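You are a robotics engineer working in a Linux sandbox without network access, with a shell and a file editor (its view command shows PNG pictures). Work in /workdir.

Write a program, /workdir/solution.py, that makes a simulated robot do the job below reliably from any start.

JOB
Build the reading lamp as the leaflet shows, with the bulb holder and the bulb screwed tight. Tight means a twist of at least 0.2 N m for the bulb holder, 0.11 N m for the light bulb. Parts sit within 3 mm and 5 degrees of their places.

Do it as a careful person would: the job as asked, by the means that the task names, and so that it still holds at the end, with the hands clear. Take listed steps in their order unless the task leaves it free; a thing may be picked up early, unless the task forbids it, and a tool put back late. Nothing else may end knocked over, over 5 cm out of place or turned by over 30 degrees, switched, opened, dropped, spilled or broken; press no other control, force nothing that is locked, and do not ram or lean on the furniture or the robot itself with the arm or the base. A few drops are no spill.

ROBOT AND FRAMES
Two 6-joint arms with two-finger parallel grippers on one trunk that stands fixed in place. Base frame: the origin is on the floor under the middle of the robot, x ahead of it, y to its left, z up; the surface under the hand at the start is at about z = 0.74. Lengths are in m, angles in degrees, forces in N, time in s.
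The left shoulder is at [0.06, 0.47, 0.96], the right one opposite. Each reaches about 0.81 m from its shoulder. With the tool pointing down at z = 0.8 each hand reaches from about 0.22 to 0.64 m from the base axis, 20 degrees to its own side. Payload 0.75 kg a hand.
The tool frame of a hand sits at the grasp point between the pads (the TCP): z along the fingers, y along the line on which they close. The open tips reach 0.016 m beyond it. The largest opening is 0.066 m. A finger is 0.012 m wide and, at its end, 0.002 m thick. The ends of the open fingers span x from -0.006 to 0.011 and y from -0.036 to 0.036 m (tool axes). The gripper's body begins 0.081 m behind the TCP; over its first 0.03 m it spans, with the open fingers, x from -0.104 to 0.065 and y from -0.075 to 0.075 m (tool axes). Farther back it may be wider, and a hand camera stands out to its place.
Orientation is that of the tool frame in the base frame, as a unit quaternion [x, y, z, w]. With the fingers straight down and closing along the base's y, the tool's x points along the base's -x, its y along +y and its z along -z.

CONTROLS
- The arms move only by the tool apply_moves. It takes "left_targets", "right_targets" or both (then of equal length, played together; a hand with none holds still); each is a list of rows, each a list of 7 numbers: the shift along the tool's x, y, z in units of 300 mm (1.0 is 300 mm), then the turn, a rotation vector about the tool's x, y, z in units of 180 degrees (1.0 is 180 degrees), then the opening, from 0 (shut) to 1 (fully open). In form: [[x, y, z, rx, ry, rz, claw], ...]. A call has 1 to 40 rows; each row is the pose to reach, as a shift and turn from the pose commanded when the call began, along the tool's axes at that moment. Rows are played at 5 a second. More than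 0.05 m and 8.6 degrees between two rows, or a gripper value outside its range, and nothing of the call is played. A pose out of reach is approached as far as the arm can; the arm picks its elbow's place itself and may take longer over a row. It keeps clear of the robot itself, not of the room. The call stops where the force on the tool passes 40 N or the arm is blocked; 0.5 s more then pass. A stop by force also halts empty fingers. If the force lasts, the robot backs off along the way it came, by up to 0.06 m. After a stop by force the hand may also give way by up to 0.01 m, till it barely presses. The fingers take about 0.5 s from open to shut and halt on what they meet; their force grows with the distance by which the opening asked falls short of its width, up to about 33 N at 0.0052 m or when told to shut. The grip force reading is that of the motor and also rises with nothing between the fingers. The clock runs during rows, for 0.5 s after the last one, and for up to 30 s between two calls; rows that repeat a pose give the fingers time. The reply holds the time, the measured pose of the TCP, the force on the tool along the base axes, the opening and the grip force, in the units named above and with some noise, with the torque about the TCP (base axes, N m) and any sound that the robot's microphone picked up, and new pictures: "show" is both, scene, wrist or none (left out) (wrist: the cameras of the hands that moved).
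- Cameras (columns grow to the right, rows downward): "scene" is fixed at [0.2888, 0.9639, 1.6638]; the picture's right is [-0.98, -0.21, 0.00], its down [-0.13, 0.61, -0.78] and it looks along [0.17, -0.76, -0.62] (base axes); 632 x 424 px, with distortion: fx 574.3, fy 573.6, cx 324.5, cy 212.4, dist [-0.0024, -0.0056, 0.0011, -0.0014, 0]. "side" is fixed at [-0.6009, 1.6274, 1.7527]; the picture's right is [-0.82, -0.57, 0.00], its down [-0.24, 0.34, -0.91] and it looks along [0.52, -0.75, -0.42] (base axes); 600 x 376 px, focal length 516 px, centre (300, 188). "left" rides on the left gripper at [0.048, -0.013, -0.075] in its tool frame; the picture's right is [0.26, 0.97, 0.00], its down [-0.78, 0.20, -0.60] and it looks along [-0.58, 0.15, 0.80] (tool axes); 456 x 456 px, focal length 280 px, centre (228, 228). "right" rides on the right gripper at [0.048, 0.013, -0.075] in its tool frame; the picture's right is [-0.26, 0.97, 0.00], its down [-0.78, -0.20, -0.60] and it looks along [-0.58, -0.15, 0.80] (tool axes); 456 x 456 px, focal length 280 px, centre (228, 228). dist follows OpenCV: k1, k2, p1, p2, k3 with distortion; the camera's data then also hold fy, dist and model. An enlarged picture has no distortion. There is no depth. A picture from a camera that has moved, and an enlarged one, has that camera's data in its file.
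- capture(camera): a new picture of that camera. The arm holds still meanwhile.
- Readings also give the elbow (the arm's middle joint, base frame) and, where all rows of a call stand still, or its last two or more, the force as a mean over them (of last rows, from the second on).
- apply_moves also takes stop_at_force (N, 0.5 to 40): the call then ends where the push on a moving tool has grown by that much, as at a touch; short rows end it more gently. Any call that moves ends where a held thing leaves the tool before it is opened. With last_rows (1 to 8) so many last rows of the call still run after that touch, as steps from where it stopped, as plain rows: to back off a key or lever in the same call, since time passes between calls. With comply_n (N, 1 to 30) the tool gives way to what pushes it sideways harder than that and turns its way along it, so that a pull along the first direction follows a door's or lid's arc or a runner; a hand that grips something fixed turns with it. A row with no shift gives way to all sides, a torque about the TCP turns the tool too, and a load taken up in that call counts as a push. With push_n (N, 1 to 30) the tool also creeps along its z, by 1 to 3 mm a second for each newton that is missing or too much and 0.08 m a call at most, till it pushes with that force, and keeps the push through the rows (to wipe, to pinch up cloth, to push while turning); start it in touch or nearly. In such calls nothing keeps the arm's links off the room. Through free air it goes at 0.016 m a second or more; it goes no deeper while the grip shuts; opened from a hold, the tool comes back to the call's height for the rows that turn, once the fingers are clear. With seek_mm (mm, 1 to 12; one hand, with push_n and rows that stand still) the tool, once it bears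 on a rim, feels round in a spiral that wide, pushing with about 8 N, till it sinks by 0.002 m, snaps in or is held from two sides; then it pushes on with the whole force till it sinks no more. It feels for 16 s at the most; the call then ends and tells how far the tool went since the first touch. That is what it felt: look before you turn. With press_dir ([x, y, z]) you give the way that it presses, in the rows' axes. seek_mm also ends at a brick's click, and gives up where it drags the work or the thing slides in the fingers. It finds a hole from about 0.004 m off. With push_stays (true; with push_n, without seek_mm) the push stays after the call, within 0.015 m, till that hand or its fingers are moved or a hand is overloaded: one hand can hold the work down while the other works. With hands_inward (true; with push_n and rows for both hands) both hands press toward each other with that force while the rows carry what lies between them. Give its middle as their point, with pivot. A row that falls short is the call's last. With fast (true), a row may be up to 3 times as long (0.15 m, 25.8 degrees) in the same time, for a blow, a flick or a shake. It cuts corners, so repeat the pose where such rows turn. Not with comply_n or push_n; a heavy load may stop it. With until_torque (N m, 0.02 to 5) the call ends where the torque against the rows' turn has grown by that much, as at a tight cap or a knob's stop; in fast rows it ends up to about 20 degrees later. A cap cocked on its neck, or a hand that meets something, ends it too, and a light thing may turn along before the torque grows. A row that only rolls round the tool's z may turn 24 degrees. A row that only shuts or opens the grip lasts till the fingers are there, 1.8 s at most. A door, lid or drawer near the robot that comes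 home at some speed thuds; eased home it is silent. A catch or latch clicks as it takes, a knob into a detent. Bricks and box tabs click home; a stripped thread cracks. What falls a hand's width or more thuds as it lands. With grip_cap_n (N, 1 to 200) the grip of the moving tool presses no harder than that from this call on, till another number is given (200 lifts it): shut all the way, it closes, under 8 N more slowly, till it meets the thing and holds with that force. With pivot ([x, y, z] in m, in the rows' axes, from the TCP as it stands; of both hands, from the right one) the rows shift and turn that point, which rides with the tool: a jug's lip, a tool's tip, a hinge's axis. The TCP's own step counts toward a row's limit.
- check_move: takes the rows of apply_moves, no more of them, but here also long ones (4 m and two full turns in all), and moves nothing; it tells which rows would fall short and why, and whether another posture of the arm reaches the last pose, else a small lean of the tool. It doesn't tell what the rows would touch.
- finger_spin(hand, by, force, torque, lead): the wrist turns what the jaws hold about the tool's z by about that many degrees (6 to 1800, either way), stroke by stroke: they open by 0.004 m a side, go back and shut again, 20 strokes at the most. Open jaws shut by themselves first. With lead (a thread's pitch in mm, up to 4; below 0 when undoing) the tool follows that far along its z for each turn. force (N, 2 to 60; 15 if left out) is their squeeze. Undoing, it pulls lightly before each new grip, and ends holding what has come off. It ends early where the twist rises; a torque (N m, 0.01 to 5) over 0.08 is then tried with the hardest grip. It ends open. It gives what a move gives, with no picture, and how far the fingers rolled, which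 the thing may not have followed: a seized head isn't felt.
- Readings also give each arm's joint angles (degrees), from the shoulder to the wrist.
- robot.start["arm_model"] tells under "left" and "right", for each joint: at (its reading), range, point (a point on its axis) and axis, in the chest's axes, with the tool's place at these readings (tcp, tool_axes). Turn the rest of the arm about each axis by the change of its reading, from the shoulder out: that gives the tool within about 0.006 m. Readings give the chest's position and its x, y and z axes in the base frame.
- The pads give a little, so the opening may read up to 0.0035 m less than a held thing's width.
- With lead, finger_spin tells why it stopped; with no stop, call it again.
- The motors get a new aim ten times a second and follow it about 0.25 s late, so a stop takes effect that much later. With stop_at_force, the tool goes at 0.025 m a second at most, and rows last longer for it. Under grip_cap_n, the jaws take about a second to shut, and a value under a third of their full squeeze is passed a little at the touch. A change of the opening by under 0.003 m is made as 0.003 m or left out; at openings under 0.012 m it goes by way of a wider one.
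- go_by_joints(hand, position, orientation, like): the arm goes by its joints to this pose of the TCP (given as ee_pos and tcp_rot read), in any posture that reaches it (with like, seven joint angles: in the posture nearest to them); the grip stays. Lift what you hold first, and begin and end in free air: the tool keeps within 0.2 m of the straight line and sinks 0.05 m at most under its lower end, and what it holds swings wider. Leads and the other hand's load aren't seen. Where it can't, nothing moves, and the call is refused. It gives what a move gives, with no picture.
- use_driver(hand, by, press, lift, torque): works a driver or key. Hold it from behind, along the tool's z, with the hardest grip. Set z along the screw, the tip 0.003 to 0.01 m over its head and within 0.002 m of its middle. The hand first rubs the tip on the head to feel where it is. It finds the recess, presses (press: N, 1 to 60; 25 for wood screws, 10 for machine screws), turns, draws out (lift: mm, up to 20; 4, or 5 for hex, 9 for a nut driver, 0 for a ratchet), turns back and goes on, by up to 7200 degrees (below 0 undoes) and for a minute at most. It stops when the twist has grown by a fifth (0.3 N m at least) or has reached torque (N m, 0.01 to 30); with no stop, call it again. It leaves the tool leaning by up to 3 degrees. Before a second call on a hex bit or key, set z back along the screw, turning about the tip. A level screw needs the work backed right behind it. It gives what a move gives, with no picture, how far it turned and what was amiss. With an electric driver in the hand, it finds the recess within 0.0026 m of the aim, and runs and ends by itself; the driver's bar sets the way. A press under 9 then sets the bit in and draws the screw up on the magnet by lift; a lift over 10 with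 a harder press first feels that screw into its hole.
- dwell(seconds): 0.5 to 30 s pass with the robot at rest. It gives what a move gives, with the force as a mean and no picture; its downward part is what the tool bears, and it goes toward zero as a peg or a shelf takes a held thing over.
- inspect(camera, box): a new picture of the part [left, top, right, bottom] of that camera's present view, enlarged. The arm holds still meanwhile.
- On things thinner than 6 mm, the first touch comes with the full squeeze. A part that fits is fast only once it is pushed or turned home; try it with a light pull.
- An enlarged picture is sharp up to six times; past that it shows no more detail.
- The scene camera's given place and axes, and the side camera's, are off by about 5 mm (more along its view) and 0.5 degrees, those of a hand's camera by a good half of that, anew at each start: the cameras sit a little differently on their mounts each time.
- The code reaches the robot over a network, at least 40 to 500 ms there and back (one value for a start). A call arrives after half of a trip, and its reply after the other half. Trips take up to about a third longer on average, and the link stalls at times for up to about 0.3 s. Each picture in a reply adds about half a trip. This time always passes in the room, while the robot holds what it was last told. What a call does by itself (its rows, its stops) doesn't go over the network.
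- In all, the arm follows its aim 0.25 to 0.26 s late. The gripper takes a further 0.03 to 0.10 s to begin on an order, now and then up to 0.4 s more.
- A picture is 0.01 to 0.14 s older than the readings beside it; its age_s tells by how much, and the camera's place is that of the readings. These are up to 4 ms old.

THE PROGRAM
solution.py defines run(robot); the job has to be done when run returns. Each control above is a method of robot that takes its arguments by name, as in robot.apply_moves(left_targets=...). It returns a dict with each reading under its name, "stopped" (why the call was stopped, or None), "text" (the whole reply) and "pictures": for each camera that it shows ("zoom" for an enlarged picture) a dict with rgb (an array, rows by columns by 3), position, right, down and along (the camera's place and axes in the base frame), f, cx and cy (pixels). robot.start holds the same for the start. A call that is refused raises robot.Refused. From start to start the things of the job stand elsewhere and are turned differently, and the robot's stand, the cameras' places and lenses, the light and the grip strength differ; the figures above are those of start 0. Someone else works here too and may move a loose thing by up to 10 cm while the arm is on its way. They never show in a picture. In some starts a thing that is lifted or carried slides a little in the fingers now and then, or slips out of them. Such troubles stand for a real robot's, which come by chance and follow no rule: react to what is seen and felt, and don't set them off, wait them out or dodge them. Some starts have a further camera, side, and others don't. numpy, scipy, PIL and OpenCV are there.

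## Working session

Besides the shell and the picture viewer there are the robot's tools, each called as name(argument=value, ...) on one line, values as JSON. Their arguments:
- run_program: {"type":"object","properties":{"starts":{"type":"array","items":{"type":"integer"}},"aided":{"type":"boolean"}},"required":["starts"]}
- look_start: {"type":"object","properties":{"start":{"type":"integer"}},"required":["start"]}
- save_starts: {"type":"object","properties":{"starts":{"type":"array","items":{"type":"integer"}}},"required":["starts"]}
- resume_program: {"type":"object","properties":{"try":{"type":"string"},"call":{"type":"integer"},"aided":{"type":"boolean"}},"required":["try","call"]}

Start 0 reads:
t: 0.0
left_ee_pos: [0.3396, 0.1018, 1.047]
left_tcp_rot: [0.0, 1.0, 0.005, -0.004]
left_wrist_force: [-0.1, 1.2, -0.4]
left_moment: [-0.07, -0.04, 0.02]
left_gripper_width: 0.066
left_grip_force: 0.0
left_joint angles: [52.8, 21.7, 0.0, 62.5, -0.1, 96.5, 52.7]
left_elbow: [0.161, 0.3371, 1.217]
right_ee_pos: [0.3065, -0.1771, 1.0724]
right_tcp_rot: [-0.001, 1.0, -0.004, -0.003]
right_wrist_force: [0.5, -0.1, 0.1]
right_moment: [-0.02, -0.03, 0.01]
right_gripper_width: 0.066
right_grip_force: 0.0
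right_joint angles: [50.0, 5.0, 0.0, 81.5, -0.1, 94.1, 49.8]
right_elbow: [0.115, -0.4051, 1.2541]
chest position: [-0.0001, -0.0, 0.9602]
chest axes: [[1.0, 0.0, 0.0], [0.0, 1.0, 0.0], [0.0, 0.0, 1.0]]
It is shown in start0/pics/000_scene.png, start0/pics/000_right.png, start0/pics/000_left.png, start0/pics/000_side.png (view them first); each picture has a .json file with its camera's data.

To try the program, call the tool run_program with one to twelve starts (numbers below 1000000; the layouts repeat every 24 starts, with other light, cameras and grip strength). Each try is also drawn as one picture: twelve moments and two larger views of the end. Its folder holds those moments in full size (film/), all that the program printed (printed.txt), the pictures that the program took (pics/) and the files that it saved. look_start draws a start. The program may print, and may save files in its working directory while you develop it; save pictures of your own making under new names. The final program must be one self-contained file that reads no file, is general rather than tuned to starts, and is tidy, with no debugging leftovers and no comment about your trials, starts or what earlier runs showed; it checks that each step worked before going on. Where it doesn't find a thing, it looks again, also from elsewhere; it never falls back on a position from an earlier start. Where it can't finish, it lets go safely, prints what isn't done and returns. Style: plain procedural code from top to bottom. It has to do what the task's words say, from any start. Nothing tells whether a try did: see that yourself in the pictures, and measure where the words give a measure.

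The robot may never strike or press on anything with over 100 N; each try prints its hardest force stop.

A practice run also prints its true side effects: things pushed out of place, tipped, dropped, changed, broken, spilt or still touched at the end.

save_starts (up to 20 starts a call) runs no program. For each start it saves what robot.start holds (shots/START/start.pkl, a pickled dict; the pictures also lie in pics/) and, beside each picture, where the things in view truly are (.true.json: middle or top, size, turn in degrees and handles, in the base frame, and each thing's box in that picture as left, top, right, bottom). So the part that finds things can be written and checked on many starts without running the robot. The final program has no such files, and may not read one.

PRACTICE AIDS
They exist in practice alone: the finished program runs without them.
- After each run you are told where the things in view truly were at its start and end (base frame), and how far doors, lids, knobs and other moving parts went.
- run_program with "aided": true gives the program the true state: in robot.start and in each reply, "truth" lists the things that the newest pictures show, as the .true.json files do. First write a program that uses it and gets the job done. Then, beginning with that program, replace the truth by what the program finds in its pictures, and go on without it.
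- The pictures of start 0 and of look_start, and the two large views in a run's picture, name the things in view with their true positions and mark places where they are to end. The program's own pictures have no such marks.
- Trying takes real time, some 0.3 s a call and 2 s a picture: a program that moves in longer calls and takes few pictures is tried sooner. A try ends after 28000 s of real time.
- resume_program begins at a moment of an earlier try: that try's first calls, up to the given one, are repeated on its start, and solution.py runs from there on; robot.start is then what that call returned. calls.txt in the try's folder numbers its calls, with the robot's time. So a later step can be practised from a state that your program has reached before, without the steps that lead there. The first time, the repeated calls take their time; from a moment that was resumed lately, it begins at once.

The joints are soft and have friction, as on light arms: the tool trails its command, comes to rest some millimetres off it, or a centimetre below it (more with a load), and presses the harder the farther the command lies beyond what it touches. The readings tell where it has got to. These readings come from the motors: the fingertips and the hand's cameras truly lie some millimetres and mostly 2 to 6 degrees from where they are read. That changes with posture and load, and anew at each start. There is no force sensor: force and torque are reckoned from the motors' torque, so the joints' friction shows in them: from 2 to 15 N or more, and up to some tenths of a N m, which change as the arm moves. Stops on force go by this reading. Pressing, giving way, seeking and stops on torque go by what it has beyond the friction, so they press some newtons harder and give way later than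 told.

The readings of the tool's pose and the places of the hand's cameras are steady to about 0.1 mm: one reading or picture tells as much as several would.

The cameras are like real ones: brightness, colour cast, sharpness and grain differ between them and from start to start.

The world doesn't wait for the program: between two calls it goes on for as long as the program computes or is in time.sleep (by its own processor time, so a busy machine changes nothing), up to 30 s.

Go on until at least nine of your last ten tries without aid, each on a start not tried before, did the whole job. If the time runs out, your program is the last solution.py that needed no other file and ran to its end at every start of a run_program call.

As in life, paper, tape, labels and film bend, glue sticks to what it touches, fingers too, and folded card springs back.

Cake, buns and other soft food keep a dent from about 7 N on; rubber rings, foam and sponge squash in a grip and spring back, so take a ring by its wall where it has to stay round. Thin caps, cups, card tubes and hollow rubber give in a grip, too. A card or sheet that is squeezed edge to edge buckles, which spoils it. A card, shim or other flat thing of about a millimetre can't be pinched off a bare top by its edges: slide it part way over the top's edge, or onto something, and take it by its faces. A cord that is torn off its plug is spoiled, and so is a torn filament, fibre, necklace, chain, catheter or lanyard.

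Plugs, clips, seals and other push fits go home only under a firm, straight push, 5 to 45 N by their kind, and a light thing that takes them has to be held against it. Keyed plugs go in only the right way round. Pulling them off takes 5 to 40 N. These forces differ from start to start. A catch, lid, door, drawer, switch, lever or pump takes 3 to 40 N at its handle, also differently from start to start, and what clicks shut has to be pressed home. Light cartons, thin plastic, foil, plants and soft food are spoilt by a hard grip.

```bash
cd /workdir; ls -laR . | head -50; for f in start0/pics/*.json; do echo $f; cat $f; echo; done; nproc; free -g; python3 -c "import numpy, scipy, cv2, PIL, sys; print(sys.version, numpy.__version__, scipy.__version__, cv2.__version__, PIL.__version__)"
```

```text
.:
total 16
drwxr-xr-x  4 agent agent 4096 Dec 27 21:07 .
drwxr-xr-x 22 root  root  4096 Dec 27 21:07 ..
drwxr-xr-x  2 agent agent 4096 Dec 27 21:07 pics
drwxr-xr-x  3 agent agent 4096 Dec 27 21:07 start0

./pics:
total 8
drwxr-xr-x 2 agent agent 4096 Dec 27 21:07 .
drwxr-xr-x 4 agent agent 4096 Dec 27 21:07 ..

./start0:
total 12
drwxr-xr-x 3 agent agent 4096 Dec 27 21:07 .
drwxr-xr-x 4 agent agent 4096 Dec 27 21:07 ..
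drwxr-xr-x 2 agent agent 4096 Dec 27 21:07 pics

./start0/pics:
total 1284
drwxr-xr-x 2 agent agent   4096 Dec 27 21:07 .
drwxr-xr-x 3 agent agent   4096 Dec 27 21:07 ..
-rw-r--r-- 1 agent agent    196 Jan  1  1970 000_left.json
-rw-r--r-- 1 agent agent 271904 Jan  1  1970 000_left.png
-rw-r--r-- 1 agent agent    201 Jan  1  1970 000_right.json
-rw-r--r-- 1 agent agent 307441 Jan  1  1970 000_right.png
-rw-r--r-- 1 agent agent    279 Jan  1  1970 000_scene.json
-rw-r--r-- 1 agent agent 322756 Jan  1  1970 000_scene.png
-rw-r--r-- 1 agent agent    199 Jan  1  1970 000_side.json
-rw-r--r-- 1 agent agent 376970 Jan  1  1970 000_side.png
start0/pics/000_left.json
{"position": [0.2915, 0.0878, 1.1219], "right": [-0.2555, 0.9667, 0.0118], "down": [0.7801, 0.199, 0.5931], "along": [0.5711, 0.1608, -0.805], "f": 279.8, "cx": 228.0, "cy": 228.0, "age_s": 0.019}
start0/pics/000_right.json
{"position": [0.2588, -0.1652, 1.1464], "right": [0.2533, 0.9673, -0.0112], "down": [0.7795, -0.1971, 0.5946], "along": [0.5731, -0.1594, -0.8039], "f": 279.8, "cx": 228.0, "cy": 228.0, "age_s": 0.018}
start0/pics/000_scene.json
{"position": [0.2888, 0.9639, 1.6638], "right": [-0.9768, -0.2141, 0.0], "down": [-0.1335, 0.6092, -0.7817], "along": [0.1674, -0.7636, -0.6237], "f": 574.3, "cx": 324.5, "cy": 212.4, "fy": 573.6, "dist": [-0.0024, -0.0056, 0.0011, -0.0014, 0], "model": "radial", "age_s": 0.046}
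start0/pics/000_side.json
{"position": [-0.6009, 1.6274, 1.7527], "right": [-0.8198, -0.5727, 0.0], "down": [-0.2388, 0.3419, -0.9089], "along": [0.5205, -0.7451, -0.417], "f": 516.5, "cx": 300.0, "cy": 188.0, "age_s": 0.026}
2
               total        used        free      shared  buff/cache   available
Mem:               3           0           3           0           0           3
Swap:              0           0           0
3.13.15 (main, Aug  5 2026, 12:25:43) [GCC 15.3.0] 2.3.5 1.16.1 4.12.0 12.3.0
```

View /workdir/start0/pics/000_scene.png

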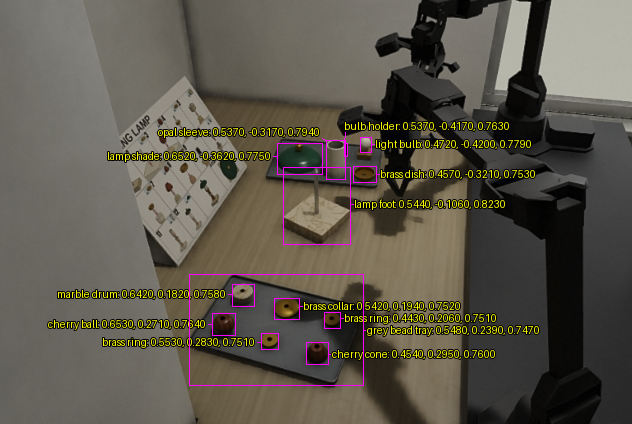

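View /workdir/start0/pics/000_right.png

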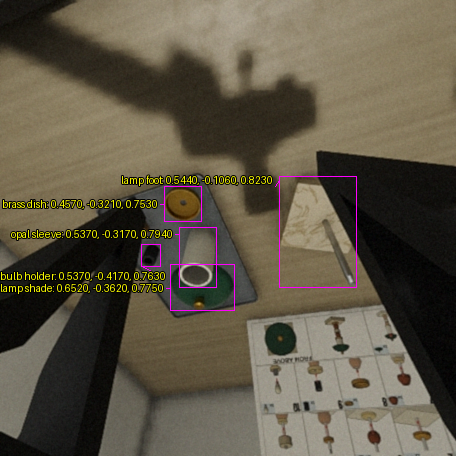

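View /workdir/start0/pics/000_left.png

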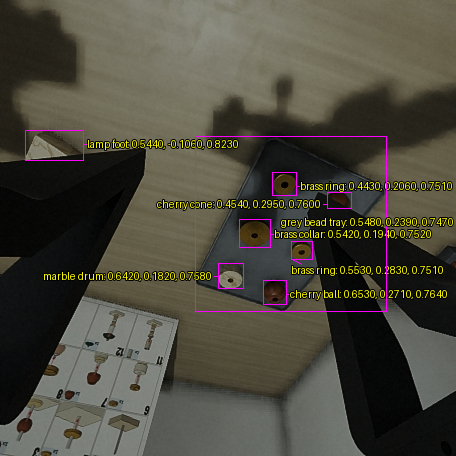

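View /workdir/start0/pics/000_side.png

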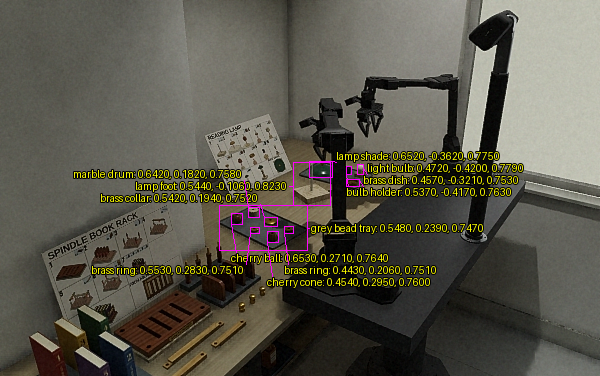

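save_starts(starts=[0,1,2,3,4,5,6,7,8,9,10,11])

```text
shots/0: start.pkl, pics/000_scene.true.json, pics/000_right.true.json, pics/000_left.true.json, pics/000_side.true.json
shots/1: start.pkl, pics/000_scene.true.json, pics/000_right.true.json, pics/000_left.true.json, pics/000_side.true.json
shots/2: start.pkl, pics/000_scene.true.json, pics/000_right.true.json, pics/000_left.true.json, pics/000_side.true.json
shots/3: start.pkl, pics/000_scene.true.json, pics/000_right.true.json, pics/000_left.true.json, pics/000_side.true.json
shots/4: start.pkl, pics/000_scene.true.json, pics/000_right.true.json, pics/000_left.true.json, pics/000_side.true.json
shots/5: start.pkl, pics/000_scene.true.json, pics/000_right.true.json, pics/000_left.true.json, pics/000_side.true.json
shots/6: start.pkl, pics/000_scene.true.json, pics/000_right.true.json, pics/000_left.true.json, pics/000_side.true.json
shots/7: start.pkl, pics/000_scene.true.json, pics/000_right.true.json, pics/000_left.true.json, pics/000_side.true.json
shots/8: start.pkl, pics/000_scene.true.json, pics/000_right.true.json, pics/000_left.true.json, pics/000_side.true.json
shots/9: start.pkl, pics/000_scene.true.json, pics/000_right.true.json, pics/000_left.true.json, pics/000_side.true.json
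shots/10: start.pkl, pics/000_scene.true.json, pics/000_right.true.json, pics/000_left.true.json, pics/000_side.true.json
shots/11: start.pkl, pics/000_scene.true.json, pics/000_right.true.json, pics/000_left.true.json, pics/000_side.true.json
```

look_start(start=1)

```text
t: 0.0
left_ee_pos: [0.2808, 0.0749, 1.0712]
left_tcp_rot: [0.0, 1.0, 0.005, -0.003]
left_wrist_force: [0.0, 0.6, 0.2]
left_moment: [0.0, 0.05, -0.01]
left_gripper_width: 0.066
left_grip_force: 0.1
left_joint angles: [60.8, 20.1, 0.0, 60.3, 0.0, 100.2, 60.7]
left_elbow: [0.1379, 0.3309, 1.221]
right_ee_pos: [0.3596, -0.2127, 0.9846]
right_tcp_rot: [0.0, 1.0, -0.004, -0.004]
right_wrist_force: [1.3, -0.1, 0.8]
right_moment: [-0.01, 0.03, 0.0]
right_gripper_width: 0.066
right_grip_force: 0.1
right_joint angles: [40.6, 8.7, 0.0, 93.5, 0.1, 78.5, 40.6]
right_elbow: [0.1392, -0.402, 1.2481]
chest position: [0.0001, -0.0, 0.96]
chest axes: [[1.0, 0.0, 0.0], [0.0, 1.0, 0.0], [0.0, 0.0, 1.0]]
pictures: runs/002_start1/pics/000_scene.png, runs/002_start1/pics/000_right.png, runs/002_start1/pics/000_left.png, runs/002_start1/pics/000_side.png
```

save_starts(starts=[12,13,14,15,16,17,18,19,20,21,22,23])

```text
shots/12: start.pkl, pics/000_scene.true.json, pics/000_right.true.json, pics/000_left.true.json, pics/000_side.true.json
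shots/13: start.pkl, pics/000_scene.true.json, pics/000_right.true.json, pics/000_left.true.json, pics/000_side.true.json
shots/14: start.pkl, pics/000_scene.true.json, pics/000_right.true.json, pics/000_left.true.json, pics/000_side.true.json
shots/15: start.pkl, pics/000_scene.true.json, pics/000_right.true.json, pics/000_left.true.json, pics/000_side.true.json
shots/16: start.pkl, pics/000_scene.true.json, pics/000_right.true.json, pics/000_left.true.json, pics/000_side.true.json
shots/17: start.pkl, pics/000_scene.true.json, pics/000_right.true.json, pics/000_left.true.json, pics/000_side.true.json
shots/18: start.pkl, pics/000_scene.true.json, pics/000_right.true.json, pics/000_left.true.json, pics/000_side.true.json
shots/19: start.pkl, pics/000_scene.true.json, pics/000_right.true.json, pics/000_left.true.json, pics/000_side.true.json
shots/20: start.pkl, pics/000_scene.true.json, pics/000_right.true.json, pics/000_left.true.json, pics/000_side.true.json
shots/21: start.pkl, pics/000_scene.true.json, pics/000_right.true.json, pics/000_left.true.json, pics/000_side.true.json
shots/22: start.pkl, pics/000_scene.true.json, pics/000_right.true.json, pics/000_left.true.json, pics/000_side.true.json
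shots/23: start.pkl, pics/000_scene.true.json, pics/000_right.true.json, pics/000_left.true.json, pics/000_side.true.json
```

```bash
cd /workdir; cat shots/0/pics/000_scene.true.json; echo; cat shots/0/pics/000_side.true.json; echo; python3 -c "
import pickle
s=pickle.load(open('shots/0/start.pkl','rb'))
for k,v in s.items():
    if k=='pictures':
        for c,p in v.items():
            print(c,{a:(b.shape if hasattr(b,'shape') and b.ndim>1 else b) for a,b in p.items()})
    else: print(k,':',v)
"
```

```text
{"time_s": 0.0, "things": [{"name": "lamp foot", "centre": [0.544, -0.106, 0.823], "size": [0.12, 0.12, 0.167], "yaw": -114.0, "tilt": 0, "foot_top_z": [0.74, 0.907], "box": [283, 167, 350, 244]}, {"name": "brass collar", "centre": [0.542, 0.194, 0.752], "size": [0.052, 0.052, 0.012], "yaw": -7.0, "tilt": 0, "foot_top_z": [0.746, 0.758], "box": [274, 298, 299, 319]}, {"name": "cherry ball", "centre": [0.653, 0.271, 0.764], "size": [0.044, 0.044, 0.036], "yaw": -7.0, "tilt": 0, "foot_top_z": [0.746, 0.782], "box": [212, 313, 235, 335]}, {"name": "brass ring", "centre": [0.443, 0.206, 0.751], "size": [0.034, 0.034, 0.01], "yaw": -7.0, "tilt": 0, "foot_top_z": [0.746, 0.756], "box": [324, 312, 340, 328]}, {"name": "marble drum", "centre": [0.642, 0.182, 0.758], "size": [0.044, 0.044, 0.025], "yaw": -7.0, "tilt": 0, "foot_top_z": [0.746, 0.771], "box": [232, 284, 254, 306]}, {"name": "brass ring", "centre": [0.553, 0.283, 0.751], "size": [0.034, 0.034, 0.01], "yaw": -7.0, "tilt": 0, "foot_top_z": [0.746, 0.756], "box": [261, 333, 278, 349]}, {"name": "cherry cone", "centre": [0.454, 0.295, 0.76], "size": [0.042, 0.042, 0.028], "yaw": -7.0, "tilt": 0, "foot_top_z": [0.746, 0.774], "box": [306, 342, 328, 364]}, {"name": "brass dish", "centre": [0.457, -0.321, 0.753],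 "size": [0.059, 0.059, 0.014], "yaw": 3.0, "tilt": 0, "foot_top_z": [0.746, 0.76], "box": [353, 166, 376, 182]}, {"name": "opal sleeve", "centre": [0.537, -0.317, 0.794], "size": [0.05, 0.05, 0.096], "yaw": 3.0, "tilt": 0, "foot_top_z": [0.746, 0.842], "box": [326, 140, 345, 179]}, {"name": "lamp shade", "centre": [0.652, -0.362, 0.775], "size": [0.132, 0.132, 0.057], "yaw": 3.0, "tilt": 0, "foot_top_z": [0.746, 0.803], "box": [277, 143, 322, 174]}, {"name": "bulb holder", "centre": [0.537, -0.417, 0.763], "size": [0.026, 0.026, 0.034], "yaw": 3.0, "tilt": 0, "foot_top_z": [0.746, 0.78], "box": [344, 143, 347, 156]}, {"name": "light bulb", "centre": [0.472, -0.42, 0.779], "size": [0.032, 0.032, 0.059], "yaw": 3.0, "tilt": 0, "foot_top_z": [0.75, 0.809], "box": [360, 137, 371, 152]}, {"name": "grey bead tray", "centre": [0.548, 0.239, 0.747], "size": [0.2, 0.31, 0.014], "yaw": -97.0, "tilt": 0, "foot_top_z": [0.74, 0.754], "box": [189, 274, 363, 385]}]}
{"time_s": 0.0, "things": [{"name": "lamp foot", "centre": [0.544, -0.106, 0.823], "size": [0.12, 0.12, 0.167], "yaw": -114.0, "tilt": 0, "foot_top_z": [0.74, 0.907], "box": [293, 162, 330, 205]}, {"name": "brass collar", "centre": [0.542, 0.194, 0.752], "size": [0.052, 0.052, 0.012], "yaw": -7.0, "tilt": 0, "foot_top_z": [0.746, 0.758], "box": [264, 217, 277, 226]}, {"name": "cherry ball", "centre": [0.653, 0.271, 0.764], "size": [0.044, 0.044, 0.036], "yaw": -7.0, "tilt": 0, "foot_top_z": [0.746, 0.782], "box": [231, 213, 242, 224]}, {"name": "brass ring", "centre": [0.443, 0.206, 0.751], "size": [0.034, 0.034, 0.01], "yaw": -7.0, "tilt": 0, "foot_top_z": [0.746, 0.756], "box": [284, 226, 293, 233]}, {"name": "marble drum", "centre": [0.642, 0.182, 0.758], "size": [0.044, 0.044, 0.025], "yaw": -7.0, "tilt": 0, "foot_top_z":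 [0.746, 0.771], "box": [248, 207, 259, 217]}, {"name": "brass ring", "centre": [0.553, 0.283, 0.751], "size": [0.034, 0.034, 0.01], "yaw": -7.0, "tilt": 0, "foot_top_z": [0.746, 0.756], "box": [250, 227, 259, 233]}, {"name": "cherry cone", "centre": [0.454, 0.295, 0.76], "size": [0.042, 0.042, 0.028], "yaw": -7.0, "tilt": 0, "foot_top_z": [0.746, 0.774], "box": [267, 231, 278, 242]}, {"name": "brass dish", "centre": [0.457, -0.321, 0.753], "size": [0.059, 0.059, 0.014], "yaw": 3.0, "tilt": 0, "foot_top_z": [0.746, 0.76], "box": [346, 179, 359, 186]}, {"name": "opal sleeve", "centre": [0.537, -0.317, 0.794], "size": [0.05, 0.05, 0.096], "yaw": 3.0, "tilt": 0, "foot_top_z": [0.746, 0.842]}, {"name": "lamp shade", "centre": [0.652, -0.362, 0.775], "size": [0.132, 0.132, 0.057], "yaw": 3.0, "tilt": 0, "foot_top_z": [0.746, 0.803], "box": [309, 161, 332, 177]}, {"name": "bulb holder", "centre": [0.537, -0.417, 0.763], "size": [0.026, 0.026, 0.034], "yaw": 3.0, "tilt": 0, "foot_top_z": [0.746, 0.78], "box": [346, 166, 351, 174]}, {"name": "light bulb", "centre": [0.472, -0.42, 0.779], "size": [0.032, 0.032, 0.059], "yaw": 3.0, "tilt": 0, "foot_top_z": [0.75, 0.809], "box": [357, 164, 363, 174]}, {"name": "grey bead tray", "centre": [0.548, 0.239, 0.747], "size": [0.2, 0.31, 0.014], "yaw": -97.0, "tilt": 0, "foot_top_z": [0.74, 0.754], "box": [219, 205, 307, 250]}]}
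stopped : None
text : t: 0.0
left_ee_pos: [0.3396, 0.1018, 1.047]
left_tcp_rot: [0.0, 1.0, 0.005, -0.004]
left_wrist_force: [-0.1, 1.2, -0.4]
left_moment: [-0.07, -0.04, 0.02]
left_gripper_width: 0.066
left_grip_force: 0.0
left_joint angles: [52.8, 21.7, 0.0, 62.5, -0.1, 96.5, 52.7]
left_elbow: [0.161, 0.3371, 1.217]
right_ee_pos: [0.3065, -0.1771, 1.0724]
right_tcp_rot: [-0.001, 1.0, -0.004, -0.003]
right_wrist_force: [0.5, -0.1, 0.1]
right_moment: [-0.02, -0.03, 0.01]
right_gripper_width: 0.066
right_grip_force: 0.0
right_joint angles: [50.0, 5.0, 0.0, 81.5, -0.1, 94.1, 49.8]
right_elbow: [0.115, -0.4051, 1.2541]
chest position: [-0.0001, -0.0, 0.9602]
chest axes: [[1.0, 0.0, 0.0], [0.0, 1.0, 0.0], [0.0, 0.0, 1.0]]
t : 0.0
left_ee_pos : [0.3396, 0.1018, 1.047]
left_tcp_rot : [0.0, 1.0, 0.005, -0.004]
left_wrist_force : [-0.1, 1.2, -0.4]
left_moment : [-0.07, -0.04, 0.02]
left_gripper_width : 0.066
left_grip_force : 0.0
left_joint angles : [52.8, 21.7, 0.0, 62.5, -0.1, 96.5, 52.7]
left_elbow : [0.161, 0.3371, 1.217]
right_ee_pos : [0.3065, -0.1771, 1.0724]
right_tcp_rot : [-0.001, 1.0, -0.004, -0.003]
right_wrist_force : [0.5, -0.1, 0.1]
right_moment : [-0.02, -0.03, 0.01]
right_gripper_width : 0.066
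right_grip_force : 0.0
right_joint angles : [50.0, 5.0, 0.0, 81.5, -0.1, 94.1, 49.8]
right_elbow : [0.115, -0.4051, 1.2541]
chest position : [-0.0001, -0.0, 0.9602]
chest axes : [[1.0, 0.0, 0.0], [0.0, 1.0, 0.0], [0.0, 0.0, 1.0]]
scene {'position': array([0.2888, 0.9639, 1.6638]), 'right': array([-0.9768, -0.2141,  0.    ]), 'down': array([-0.1335,  0.6092, -0.7817]), 'along': array([ 0.1674, -0.7636, -0.6237]), 'f': 574.3, 'cx': 324.5, 'cy': 212.4, 'fy': 573.6, 'dist': array([-0.0024, -0.0056,  0.0011, -0.0014,  0.    ]), 'model': 'radial', 'age_s': 0.046, 'rgb': (424, 632, 3)}
right {'position': array([ 0.2588, -0.1652,  1.1464]), 'right': array([ 0.2533,  0.9673, -0.0112]), 'down': array([ 0.7795, -0.1971,  0.5946]), 'along': array([ 0.5731, -0.1594, -0.8039]), 'f': 279.8, 'cx': 228.0, 'cy': 228.0, 'age_s': 0.018, 'rgb': (456, 456, 3)}
left {'position': array([0.2915, 0.0878, 1.1219]), 'right': array([-0.2555,  0.9667,  0.0118]), 'down': array([0.7801, 0.199 , 0.5931]), 'along': array([ 0.5711,  0.1608, -0.805 ]), 'f': 279.8, 'cx': 228.0, 'cy': 228.0, 'age_s': 0.019, 'rgb': (456, 456, 3)}
side {'position': array([-0.6009,  1.6274,  1.7527]), 'right': array([-0.8198, -0.5727,  0.    ]), 'down': array([-0.2388,  0.3419, -0.9089]), 'along': array([ 0.5205, -0.7451, -0.417 ]), 'f': 516.5, 'cx': 300.0, 'cy': 188.0, 'age_s': 0.026, 'rgb': (376, 600, 3)}
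arm_model : {'left': {'at': [52.83, 21.75, 0.01, 62.48, -0.06, 96.53, 52.73], 'range': [[-175.0, 175.0], [-104.0, 70.0], [0.0, 0.0], [2.0, 178.0], [-175.0, 175.0], [-105.0, 126.0], [-175.0, 175.0]], 'point': [[0.06, 0.47, -0.048], [0.06, 0.47, 0.0], [0.06, 0.47, 0.0], [0.1606, 0.3374, 0.2566], [0.2808, 0.1788, 0.2767], [0.3409, 0.0995, 0.2867], [0.3402, 0.1007, 0.182]], 'axis': [[0.0, 0.0, -1.0], [0.7968, 0.6042, 0.0], [0.0, 0.0, 0.0], [0.7968, 0.6042, 0.0], [-0.6012, 0.7928, -0.1005], [0.7968, 0.6043, 0.001], [0.0072, -0.0112, 0.9999]], 'slides': [False, False, False, False, False, False, False], 'tcp': [0.3396, 0.1018, 0.087], 'tool_axes': [[-1.0, 0.0007, 0.0065], [0.0008, 0.9999, 0.0112], [-0.0065, 0.0112, -0.9999]]}, 'right': {'at': [49.97, 5.01, 0.0, 81.46, -0.11, 94.14, 49.77], 'range': [[-175.0, 175.0], [-104.0, 70.0], [0.0, 0.0], [2.0, 178.0], [-175.0, 175.0], [-105.0, 126.0], [-175.0, 175.0]], 'point': [[0.06, -0.47, -0.0481], [0.06, -0.47, 0.0], [0.06, -0.47, 0.0], [0.115, -0.4045, 0.2937], [0.2434, -0.2517, 0.306], [0.3076, -0.1752, 0.3121], [0.307, -0.1762, 0.2074]], 'axis': [[0.0, 0.0, 1.0], [-0.7658, 0.6431, 0.0], [0.0, 0.0, 0.0], [-0.7658, 0.6431, 0.0], [0.6419, 0.7643, 0.0616], [-0.7657, 0.6432, -0.0019], [-0.0054, -0.0094, -0.9999]], 'slides': [False, False, False, False, False, False, False], 'tcp': [0.3066, -0.1771, 0.1124], 'tool_axes': [[-1.0, -0.0026, 0.0046], [-0.0026, 1.0, -0.0093], [-0.0046, -0.0094, -0.9999]]}}
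```

View /workdir/runs/002_start1/pics/000_scene.png

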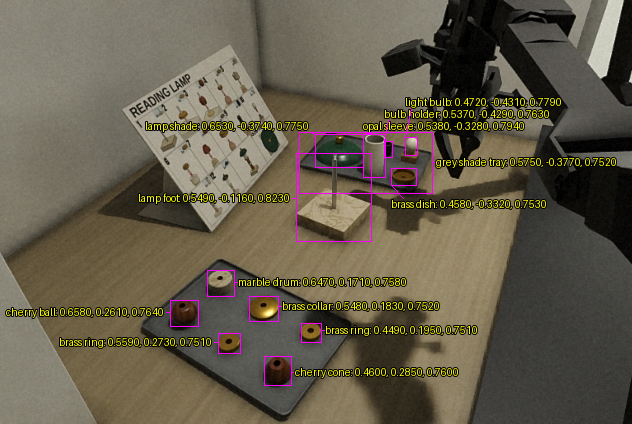

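```bash
cd /workdir; mkdir -p dev; cat > dev/tab.py <<'E'
import json,glob,pickle,numpy as np
for s in range(24):
    T={}
    for f in glob.glob(f'shots/{s}/pics/*.true.json'):
        for t in json.load(open(f))['things']:
            T[(t['name'],tuple(t['centre']))]=t
    st=pickle.load(open(f'shots/{s}/start.pkl','rb'))
    print('==',s,list(st['pictures']),'scene',st['pictures']['scene']['position'],st['pictures']['scene']['rgb'].shape,'f',st['pictures']['scene']['f'],st['pictures']['left']['f'],st['pictures']['left']['rgb'].shape, st['chest position'], st['left_ee_pos'],st['right_ee_pos'])
    print('   ', '; '.join(f"{k[0]} {k[1]} {T[k]['yaw']}" for k in sorted(T)))
E
python3 dev/tab.py
python3 - <<'E'
import pickle,numpy as np,cv2
for part in range(2):
  ims=[]
  for s in range(part*12,part*12+12):
    st=pickle.load(open(f'/workdir/shots/{s}/start.pkl','rb'))
    im=cv2.resize(st['pictures']['scene']['rgb'],(632,424))
    im=im.copy(); cv2.putText(im,str(s),(10,30),0,1,(255,0,0),2)
    ims.append(im)
  M=np.vstack([np.hstack(ims[i*3:i*3+3]) for i in range(4)])
  cv2.imwrite(f'/workdir/dev/sheet{part}.png',M[...,::-1])
E
```

```text
== 0 ['scene', 'right', 'left', 'side'] scene [0.2888 0.9639 1.6638] (424, 632, 3) f 574.3 279.8 (456, 456, 3) [-0.0001, -0.0, 0.9602] [0.3396, 0.1018, 1.047] [0.3065, -0.1771, 1.0724]
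    brass collar (0.542, 0.194, 0.752) -7.0; brass dish (0.457, -0.321, 0.753) 3.0; brass ring (0.443, 0.206, 0.751) -7.0; brass ring (0.553, 0.283, 0.751) -7.0; bulb holder (0.537, -0.417, 0.763) 3.0; cherry ball (0.653, 0.271, 0.764) -7.0; cherry cone (0.454, 0.295, 0.76) -7.0; grey bead tray (0.548, 0.239, 0.747) -97.0; lamp foot (0.544, -0.106, 0.823) -114.0; lamp shade (0.652, -0.362, 0.775) 3.0; light bulb (0.472, -0.42, 0.779) 3.0; marble drum (0.642, 0.182, 0.758) -7.0; opal sleeve (0.537, -0.317, 0.794) 3.0
== 1 ['scene', 'right', 'left', 'side'] scene [0.2078 0.6319 1.3879] (424, 632, 3) f 465.9 279.8 (456, 456, 3) [0.0001, -0.0, 0.96] [0.2808, 0.0749, 1.0712] [0.3596, -0.2127, 0.9846]
    brass collar (0.548, 0.183, 0.752) -7.0; brass dish (0.458, -0.332, 0.753) 2.0; brass ring (0.449, 0.195, 0.751) -7.0; brass ring (0.559, 0.273, 0.751) -7.0; bulb holder (0.537, -0.429, 0.763) 2.0; cherry ball (0.658, 0.261, 0.764) -7.0; cherry cone (0.46, 0.285, 0.76) -7.0; grey shade tray (0.575, -0.377, 0.752) -88.0; lamp foot (0.549, -0.116, 0.823) -97.0; lamp shade (0.653, -0.374, 0.775) 2.0; light bulb (0.472, -0.431, 0.779) 2.0; marble drum (0.647, 0.171, 0.758) -7.0; opal sleeve (0.538, -0.328, 0.794) 2.0
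== 2 ['scene', 'right', 'left', 'side'] scene [0.2657 1.0136 1.6509] (424, 632, 3) f 574.3 279.8 (456, 456, 3) [-0.0, -0.0002, 0.96] [0.2735, 0.0969, 1.0641] [0.3254, -0.1395, 1.0121]
    brass collar (0.565, 0.197, 0.752) -7.0; brass dish (0.449, -0.293, 0.753) 5.0; brass ring (0.466, 0.209, 0.751) -7.0; brass ring (0.576, 0.287, 0.751) -7.0; cherry ball (0.675, 0.275, 0.764) -7.0; cherry cone (0.477, 0.298, 0.76) -7.0; grey shade tray (0.568, -0.332, 0.752) -85.0; lamp foot (0.551, -0.087, 0.823) -96.0; lamp shade (0.646, -0.325, 0.775) 5.0; light bulb (0.468, -0.391, 0.779) 5.0; marble drum (0.665, 0.185, 0.758) -7.0; opal sleeve (0.529, -0.285, 0.794) 5.0
== 3 ['scene', 'right', 'left', 'side'] scene [-0.0253  0.6558  1.6727] (424, 632, 3) f 574.3 279.8 (456, 456, 3) [0.0001, -0.0, 0.9598] [0.3292, 0.7116, 0.9731] [0.3673, -0.2006, 1.0232]
    brass collar (0.586, 0.193, 0.752) 11.0; brass dish (0.464, -0.316, 0.753) -4.0; brass finial (0.275, 0.63, 0.754) 0.0; brass ring (0.488, 0.174, 0.751) 11.0; brass ring (0.569, 0.281, 0.751) 11.0; bulb holder (0.532, -0.42, 0.763) -4.0; cherry ball (0.667, 0.3, 0.764) 11.0; cherry cone (0.471, 0.262, 0.76) 11.0; divider (0.385, 0.591, 0.784) -90.0; divider (0.385, 0.639, 0.784) -90.0; divider (0.385, 0.687, 0.784) -90.0; lamp foot (0.57, -0.053, 0.823) -69.0; lamp shade (0.653, -0.378, 0.775) -4.0; light bulb (0.467, -0.416, 0.779) -4.0; marble drum (0.684, 0.212, 0.758) 11.0; opal sleeve (0.543, -0.321, 0.794) -4.0
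== 4 ['scene', 'right', 'left', 'side'] scene [-0.0366 -0.3992  1.6794] (424, 632, 3) f 561.0 279.8 (456, 456, 3) [-0.0001, 0.0002, 0.96] [0.3275, 0.715, 1.0068] [0.3128, -0.1663, 1.0586]
    brass collar (0.569, 0.21, 0.752) -5.0; brass dish (0.451, -0.34, 0.753) 9.0; brass finial (0.275, 0.63, 0.754) 0.0; brass ring (0.469, 0.218, 0.751) -5.0; brass ring (0.576, 0.3, 0.751) -5.0; bulb holder (0.541, -0.427, 0.763) 9.0; cherry ball (0.676, 0.291, 0.764) -5.0; cherry cone (0.476, 0.308, 0.76) -5.0; divider (0.385, 0.591, 0.784) -90.0; divider (0.385, 0.639, 0.784) -90.0; divider (0.385, 0.687, 0.784) -90.0; lamp foot (0.565, -0.093, 0.823) -104.0; lamp shade (0.65, -0.359, 0.775) 9.0; light bulb (0.477, -0.437, 0.779) 9.0; marble drum (0.668, 0.202, 0.758) -5.0; opal sleeve (0.53, -0.328, 0.794) 9.0
== 5 ['scene', 'right', 'left', 'side'] scene [ 0.9214 -0.5362  1.546 ] (424, 632, 3) f 429.5 279.8 (456, 456, 3) [0.0002, 0.0001, 0.96] [0.3768, 0.1816, 1.0149] [0.3669, -0.2011, 0.9887]
    brass collar (0.568, 0.174, 0.752) -1.0; brass dish (0.453, -0.317, 0.753) 2.0; brass ring (0.468, 0.176, 0.751) -1.0; brass ring (0.569, 0.264, 0.751) -1.0; bulb holder (0.532, -0.415, 0.763) 2.0; cherry ball (0.669, 0.262, 0.764) -1.0; cherry cone (0.469, 0.266, 0.76) -1.0; divider (0.385, 0.543, 0.784) -90.0; grey bead tray (0.568, 0.219, 0.747) -91.0; grey shade tray (0.57, -0.363, 0.752) -88.0; lamp foot (0.553, -0.064, 0.823) -89.0; lamp shade (0.648, -0.361, 0.775) 2.0; light bulb (0.467, -0.417, 0.779) 2.0; marble drum (0.668, 0.172, 0.758) -1.0; opal sleeve (0.533, -0.314, 0.794) 2.0; spindle (0.495, 0.54, 0.796) 0.0
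== 6 ['scene', 'right', 'left', 'side'] scene [0.3111 0.6492 1.4232] (424, 632, 3) f 460.8 279.8 (456, 456, 3) [0.0001, 0.0001, 0.9598] [0.2618, 0.1248, 1.0886] [0.3231, -0.1458, 1.0648]
    brass collar (0.573, 0.194, 0.752) 3.0; brass dish (0.458, -0.311, 0.753) -2.0; brass ring (0.474, 0.189, 0.751) 3.0; brass ring (0.568, 0.284, 0.751) 3.0; bulb holder (0.53, -0.413, 0.763) -2.0; cherry ball (0.668, 0.29, 0.764) 3.0; cherry cone (0.469, 0.278, 0.76) 3.0; lamp foot (0.545, -0.053, 0.823) -85.0; lamp shade (0.65, -0.366, 0.775) -2.0; light bulb (0.466, -0.411, 0.779) -2.0; marble drum (0.673, 0.2, 0.758) 3.0; opal sleeve (0.538, -0.313, 0.794) -2.0
== 7 ['scene', 'right', 'left', 'side'] scene [0.1687 0.424  1.6002] (424, 632, 3) f 451.7 279.8 (456, 456, 3) [-0.0, 0.0001, 0.9599] [0.3305, 0.1284, 1.0175] [0.3708, -0.1923, 1.0079]
    brass collar (0.569, 0.2, 0.752) 10.0; brass dish (0.455, -0.349, 0.753) 2.0; brass ring (0.471, 0.183, 0.751) 10.0; brass ring (0.553, 0.289, 0.751) 10.0; bulb holder (0.534, -0.445, 0.763) 2.0; cherry ball (0.652, 0.306, 0.764) 10.0; cherry cone (0.455, 0.272, 0.76) 10.0; grey bead tray (0.561, 0.245, 0.747) -80.0; grey shade tray (0.572, -0.394, 0.752) -88.0; lamp foot (0.569, -0.103, 0.823) -96.0; lamp shade (0.65, -0.39, 0.775) 2.0; light bulb (0.469, -0.448, 0.779) 2.0; marble drum (0.667, 0.218, 0.758) 10.0; opal sleeve (0.535, -0.345, 0.794) 2.0
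== 8 ['scene', 'right', 'left', 'side'] scene [0.3737 0.49   1.6128] (424, 632, 3) f 426.3 279.8 (456, 456, 3) [0.0, -0.0, 0.9601] [0.3179, 0.155, 1.0261] [0.3588, -0.2151, 1.0512]
    brass collar (0.559, 0.18, 0.752) 5.0; brass dish (0.451, -0.337, 0.753) 4.0; brass ring (0.46, 0.17, 0.751) 5.0; brass ring (0.551, 0.269, 0.751) 5.0; bulb holder (0.532, -0.431, 0.763) 4.0; cherry ball (0.65, 0.278, 0.764) 5.0; cherry cone (0.451, 0.26, 0.76) 5.0; grey bead tray (0.555, 0.224, 0.747) -85.0; grey shade tray (0.569, -0.379, 0.752) -86.0; lamp foot (0.551, -0.093, 0.823) -83.0; lamp shade (0.647, -0.374, 0.775) 4.0; light bulb (0.467, -0.436, 0.779) 4.0; marble drum (0.659, 0.189, 0.758) 5.0; opal sleeve (0.531, -0.331, 0.794) 4.0
== 9 ['scene', 'right', 'left', 'side'] scene [0.2917 0.4236 1.6262] (424, 632, 3) f 395.7 279.8 (456, 456, 3) [-0.0001, -0.0002, 0.9601] [0.3298, 0.1291, 1.0109] [0.3152, -0.1613, 1.0863]
    brass collar (0.58, 0.171, 0.752) -3.0; brass dish (0.455, -0.3, 0.753) 0.0; brass ring (0.48, 0.176, 0.751) -3.0; brass ring (0.585, 0.261, 0.751) -3.0; bulb holder (0.53, -0.4, 0.763) 0.0; cherry ball (0.685, 0.256, 0.764) -3.0; cherry cone (0.485, 0.266, 0.76) -3.0; grey bead tray (0.583, 0.216, 0.747) -93.0; lamp foot (0.548, -0.036, 0.823) -94.0; lamp shade (0.648, -0.35, 0.775) 0.0; light bulb (0.465, -0.4, 0.779) 0.0; marble drum (0.68, 0.167, 0.758) -3.0; opal sleeve (0.535, -0.3, 0.794) 0.0
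== 10 ['scene', 'right', 'left', 'side'] scene [0.2275 0.5666 1.4599] (424, 632, 3) f 455.1 279.8 (456, 456, 3) [0.0001, 0.0, 0.9599] [0.2656, 0.1177, 1.0799] [0.3339, -0.1178, 0.9934]
    brass collar (0.578, 0.181, 0.752) -6.0; brass dish (0.451, -0.344, 0.753) 8.0; brass ring (0.478, 0.191, 0.751) -6.0; brass ring (0.587, 0.27, 0.751) -6.0; bulb holder (0.539, -0.432, 0.763) 8.0; cherry ball (0.686, 0.26, 0.764) -6.0; cherry cone (0.487, 0.28, 0.76) -6.0; grey shade tray (0.572, -0.377, 0.752) -82.0; lamp foot (0.558, -0.023, 0.823) -117.0; lamp shade (0.649, -0.366, 0.775) 8.0; light bulb (0.475, -0.441, 0.779) 8.0; marble drum (0.677, 0.171, 0.758) -6.0; opal sleeve (0.531, -0.332, 0.794) 8.0
== 11 ['scene', 'right', 'left', 'side'] scene [0.3003 0.4375 1.6741] (424, 632, 3) f 370.2 279.8 (456, 456, 3) [0.0, -0.0003, 0.9601] [0.3326, 0.1217, 1.0199] [0.3272, -0.1356, 1.0573]
    brass collar (0.556, 0.179, 0.752) -9.0; brass dish (0.455, -0.347, 0.753) 6.0; brass ring (0.458, 0.196, 0.751) -9.0; brass ring (0.571, 0.268, 0.751) -9.0; bulb holder (0.54, -0.438, 0.763) 6.0; cherry ball (0.67, 0.251, 0.764) -9.0; cherry cone (0.472, 0.284, 0.76) -9.0; grey bead tray (0.564, 0.224, 0.747) -99.0; lamp foot (0.56, -0.034, 0.823) -112.0; lamp shade (0.653, -0.376, 0.775) 6.0; light bulb (0.476, -0.445, 0.779) 6.0; marble drum (0.655, 0.163, 0.758) -9.0; opal sleeve (0.535, -0.338, 0.794) 6.0
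== 12 ['scene', 'right', 'left', 'side'] scene [0.262  0.5087 1.5884] (424, 632, 3) f 431.5 279.8 (456, 456, 3) [0.0, -0.0, 0.96] [0.3335, 0.1185, 0.9952] [0.2685, -0.1086, 1.0802]
    brass collar (0.56, 0.197, 0.752) 5.0; brass dish (0.465, -0.303, 0.753) -5.0; brass ring (0.46, 0.189, 0.751) 5.0; brass ring (0.552, 0.287, 0.751) 5.0; bulb holder (0.532, -0.409, 0.763) -5.0; cherry ball (0.652, 0.295, 0.764) 5.0; cherry cone (0.453, 0.278, 0.76) 5.0; grey bead tray (0.556, 0.242, 0.747) -85.0; lamp foot (0.566, -0.119, 0.823) -95.0; lamp shade (0.653, -0.369, 0.775) -5.0; light bulb (0.467, -0.404, 0.779) -5.0; marble drum (0.659, 0.205, 0.758) 5.0; opal sleeve (0.545, -0.31, 0.794) -5.0
== 13 ['scene', 'right', 'left', 'side'] scene [0.2746 0.4751 1.5899] (424, 632, 3) f 399.5 279.8 (456, 456, 3) [-0.0, -0.0002, 0.9601] [0.3262, 0.1378, 1.0304] [0.2616, -0.1254, 1.0813]
    brass collar (0.559, 0.17, 0.752) -6.0; brass dish (0.466, -0.35, 0.753) 1.0; brass ring (0.459, 0.18, 0.751) -6.0; brass ring (0.568, 0.259, 0.751) -6.0; bulb holder (0.542, -0.449, 0.763) 1.0; cherry ball (0.667, 0.249, 0.764) -6.0; cherry cone (0.468, 0.269, 0.76) -6.0; grey bead tray (0.563, 0.215, 0.747) -96.0; lamp foot (0.543, -0.025, 0.823) -114.0; lamp shade (0.659, -0.398, 0.775) 1.0; light bulb (0.477, -0.45, 0.779) 1.0; marble drum (0.658, 0.16, 0.758) -6.0; opal sleeve (0.546, -0.349, 0.794) 1.0
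== 14 ['scene', 'right', 'left', 'side'] scene [0.3345 0.4803 1.6079] (424, 632, 3) f 425.4 279.8 (456, 456, 3) [0.0001, -0.0, 0.96] [0.3103, 0.1706, 1.0709] [0.369, -0.198, 1.0366]
    brass collar (0.569, 0.175, 0.752) 5.0; brass dish (0.455, -0.3, 0.753) 0.0; brass ring (0.469, 0.166, 0.751) 5.0; brass ring (0.561, 0.264, 0.751) 5.0; bulb holder (0.53, -0.4, 0.763) 0.0; cherry ball (0.661, 0.273, 0.764) 5.0; cherry cone (0.462, 0.256, 0.76) 5.0; grey bead tray (0.565, 0.219, 0.747) -85.0; grey shade tray (0.57, -0.35, 0.752) -90.0; lamp foot (0.553, -0.03, 0.823) -108.0; lamp shade (0.648, -0.35, 0.775) 0.0; light bulb (0.465, -0.4, 0.779) 0.0; marble drum (0.669, 0.183, 0.758) 5.0; opal sleeve (0.535, -0.3, 0.794) 0.0
== 15 ['scene', 'right', 'left', 'side'] scene [0.1043 0.5543 1.9203] (424, 632, 3) f 574.3 279.8 (456, 456, 3) [-0.0001, 0.0001, 0.96] [0.3942, 0.1404, 0.9639] [0.3211, -0.1487, 1.0111]
    brass collar (0.557, 0.171, 0.752) 1.0; brass dish (0.476, -0.304, 0.753) 0.0; brass ring (0.457, 0.169, 0.751) 1.0; brass ring (0.554, 0.261, 0.751) 1.0; bulb holder (0.55, -0.404, 0.763) 0.0; cherry ball (0.654, 0.264, 0.764) 1.0; cherry cone (0.454, 0.259, 0.76) 1.0; grey bead tray (0.555, 0.216, 0.747) -89.0; grey shade tray (0.591, -0.354, 0.752) -90.0; lamp foot (0.544, -0.113, 0.823) -90.0; lamp shade (0.669, -0.354, 0.775) 0.0; light bulb (0.485, -0.404, 0.779) 0.0; marble drum (0.656, 0.174, 0.758) 1.0; opal sleeve (0.556, -0.304, 0.794) 0.0
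== 16 ['scene', 'right', 'left', 'side'] scene [ 0.3808 -0.5452  1.6411] (424, 632, 3) f 432.1 279.8 (456, 456, 3) [-0.0001, -0.0, 0.96] [0.3346, 0.1168, 1.0177] [0.2698, -0.1064, 1.0657]
    brass collar (0.558, 0.197, 0.752) 7.0; brass dish (0.449, -0.296, 0.753) 5.0; brass ring (0.459, 0.185, 0.751) 7.0; brass ring (0.548, 0.286, 0.751) 7.0; bulb holder (0.532, -0.389, 0.763) 5.0; cherry ball (0.647, 0.298, 0.764) 7.0; cherry cone (0.448, 0.275, 0.76) 7.0; grey bead tray (0.553, 0.242, 0.747) -83.0; lamp foot (0.555, -0.066, 0.823) -68.0; lamp shade (0.646, -0.33, 0.775) 5.0; light bulb (0.467, -0.395, 0.779) 5.0; marble drum (0.657, 0.209, 0.758) 7.0; opal sleeve (0.529, -0.289, 0.794) 5.0
== 17 ['scene', 'right', 'left', 'side'] scene [0.4434 0.4947 1.6758] (424, 632, 3) f 434.9 279.8 (456, 456, 3) [-0.0002, 0.0001, 0.9599] [0.3265, 0.1375, 1.0478] [0.3348, -0.116, 1.0424]
    brass collar (0.57, 0.198, 0.752) 0.0; brass dish (0.451, -0.315, 0.753) 3.0; brass ring (0.47, 0.198, 0.751) 0.0; brass ring (0.57, 0.288, 0.751) 0.0; bulb holder (0.532, -0.41, 0.763) 3.0; cherry ball (0.67, 0.287, 0.764) 0.0; cherry cone (0.47, 0.288, 0.76) 0.0; grey bead tray (0.57, 0.243, 0.747) -90.0; grey shade tray (0.569, -0.358, 0.752) -87.0; lamp foot (0.549, -0.069, 0.823) -56.0; lamp shade (0.647, -0.353, 0.775) 3.0; light bulb (0.467, -0.414, 0.779) 3.0; marble drum (0.67, 0.197, 0.758) 0.0; opal sleeve (0.531, -0.31, 0.794) 3.0
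== 18 ['scene', 'right', 'left', 'side'] scene [0.1896 0.7547 1.7345] (424, 632, 3) f 574.3 279.8 (456, 456, 3) [-0.0001, -0.0, 0.96] [0.3185, 0.7235, 0.9939] [0.3207, -0.1502, 1.0464]
    brass collar (0.572, 0.21, 0.752) -5.0; brass dish (0.462, -0.297, 0.753) -4.0; brass finial (0.275, 0.63, 0.754) 0.0; brass ring (0.472, 0.218, 0.751) -5.0; brass ring (0.579, 0.299, 0.751) -5.0; bulb holder (0.531, -0.401, 0.763) -4.0; cherry ball (0.679, 0.291, 0.764) -5.0; cherry cone (0.479, 0.307, 0.76) -5.0; divider (0.385, 0.591, 0.784) -90.0; divider (0.385, 0.639, 0.784) -90.0; divider (0.385, 0.687, 0.784) -90.0; lamp foot (0.548, -0.047, 0.823) -119.0; lamp shade (0.652, -0.359, 0.775) -4.0; light bulb (0.466, -0.397, 0.779) -4.0; marble drum (0.671, 0.201, 0.758) -5.0; opal sleeve (0.542, -0.302, 0.794) -4.0
== 19 ['scene', 'right', 'left', 'side'] scene [ 0.4065 -0.5551  1.6426] (424, 632, 3) f 448.5 279.8 (456, 456, 3) [-0.0, -0.0002, 0.9601] [0.3744, 0.1863, 1.0128] [0.3885, -0.1553, 0.9631]
    brass collar (0.544, 0.189, 0.752) -1.0; brass dish (0.455, -0.3, 0.753) 0.0; brass ring (0.444, 0.19, 0.751) -1.0; brass ring (0.545, 0.279, 0.751) -1.0; bulb holder (0.53, -0.4, 0.763) 0.0; cherry ball (0.645, 0.278, 0.764) -1.0; cherry cone (0.445, 0.28, 0.76) -1.0; divider (0.385, 0.543, 0.784) -90.0; grey bead tray (0.545, 0.234, 0.747) -91.0; grey shade tray (0.57, -0.35, 0.752) -90.0; lamp foot (0.552, -0.027, 0.823) -89.0; lamp shade (0.648, -0.35, 0.775) 0.0; light bulb (0.465, -0.4, 0.779) 0.0; marble drum (0.644, 0.188, 0.758) -1.0; opal sleeve (0.535, -0.3, 0.794) 0.0; spindle (0.495, 0.54, 0.796) 0.0
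== 20 ['scene', 'right', 'left', 'side'] scene [ 0.8058 -0.512   1.6548] (424, 632, 3) f 443.5 279.8 (456, 456, 3) [-0.0001, 0.0002, 0.9599] [0.3237, 0.1439, 1.019] [0.3271, -0.1354, 0.9944]
    brass collar (0.548, 0.192, 0.752) -3.0; brass dish (0.453, -0.332, 0.753) 8.0; brass ring (0.448, 0.197, 0.751) -3.0; brass ring (0.552, 0.282, 0.751) -3.0; bulb holder (0.541, -0.421, 0.763) 8.0; cherry ball (0.652, 0.277, 0.764) -3.0; cherry cone (0.452, 0.287, 0.76) -3.0; grey bead tray (0.55, 0.237, 0.747) -93.0; grey shade tray (0.574, -0.366, 0.752) -82.0; lamp foot (0.563, -0.024, 0.823) -73.0; lamp shade (0.651, -0.355, 0.775) 8.0; light bulb (0.477, -0.429, 0.779) 8.0; marble drum (0.648, 0.188, 0.758) -3.0; opal sleeve (0.532, -0.321, 0.794) 8.0
== 21 ['scene', 'right', 'left', 'side'] scene [ 0.1754 -0.4238  1.7638] (424, 632, 3) f 400.3 279.8 (456, 456, 3) [0.0, 0.0, 0.9601] [0.3333, 0.7107, 1.054] [0.3071, -0.1768, 1.0696]
    brass collar (0.585, 0.202, 0.752) 5.0; brass dish (0.461, -0.308, 0.753) -3.0; brass finial (0.275, 0.63, 0.754) 0.0; brass ring (0.485, 0.194, 0.751) 5.0; brass ring (0.578, 0.291, 0.751) 5.0; bulb holder (0.531, -0.412, 0.763) -3.0; cherry ball (0.678, 0.299, 0.764) 5.0; cherry cone (0.478, 0.283, 0.76) 5.0; divider (0.385, 0.591, 0.784) -90.0; divider (0.385, 0.639, 0.784) -90.0; divider (0.385, 0.687, 0.784) -90.0; lamp foot (0.558, -0.09, 0.823) -77.0; lamp shade (0.652, -0.367, 0.775) -3.0; light bulb (0.466, -0.409, 0.779) -3.0; marble drum (0.685, 0.21, 0.758) 5.0; opal sleeve (0.541, -0.312, 0.794) -3.0
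== 22 ['scene', 'right', 'left', 'side'] scene [0.281  0.647  1.3915] (424, 632, 3) f 456.2 279.8 (456, 456, 3) [-0.0001, -0.0, 0.9598] [0.3298, 0.1292, 1.019] [0.3204, -0.1512, 1.0619]
    brass collar (0.551, 0.176, 0.752) -12.0; brass dish (0.456, -0.328, 0.753) 1.0; brass ring (0.453, 0.196, 0.751) -12.0; brass ring (0.569, 0.264, 0.751) -12.0; bulb holder (0.533, -0.426, 0.763) 1.0; cherry ball (0.667, 0.244, 0.764) -12.0; cherry cone (0.471, 0.284, 0.76) -12.0; grey bead tray (0.56, 0.22, 0.747) -102.0; lamp foot (0.546, -0.115, 0.823) -64.0; lamp shade (0.65, -0.373, 0.775) 1.0; light bulb (0.468, -0.428, 0.779) 1.0; marble drum (0.649, 0.156, 0.758) -12.0; opal sleeve (0.536, -0.326, 0.794) 1.0
== 23 ['scene', 'right', 'left', 'side'] scene [0.1636 0.7766 1.8145] (424, 632, 3) f 574.3 279.8 (456, 456, 3) [0.0002, 0.0001, 0.9601] [0.3701, 0.195, 0.9966] [0.3333, -0.1186, 0.9893]
    brass collar (0.557, 0.201, 0.752) -12.0; brass dish (0.453, -0.316, 0.753) 4.0; brass ring (0.46, 0.221, 0.751) -12.0; brass ring (0.576, 0.289, 0.751) -12.0; bulb holder (0.534, -0.41, 0.763) 4.0; cherry ball (0.674, 0.268, 0.764) -12.0; cherry cone (0.478, 0.31, 0.76) -12.0; divider (0.385, 0.543, 0.784) -90.0; grey bead tray (0.567, 0.245, 0.747) -102.0; grey shade tray (0.571, -0.358, 0.752) -86.0; lamp foot (0.546, -0.112, 0.823) -91.0; lamp shade (0.649, -0.352, 0.775) 4.0; light bulb (0.47, -0.415, 0.779) 4.0; marble drum (0.655, 0.18, 0.758) -12.0; opal sleeve (0.533, -0.31, 0.794) 4.0; spindle (0.495, 0.54, 0.796) 0.0
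```

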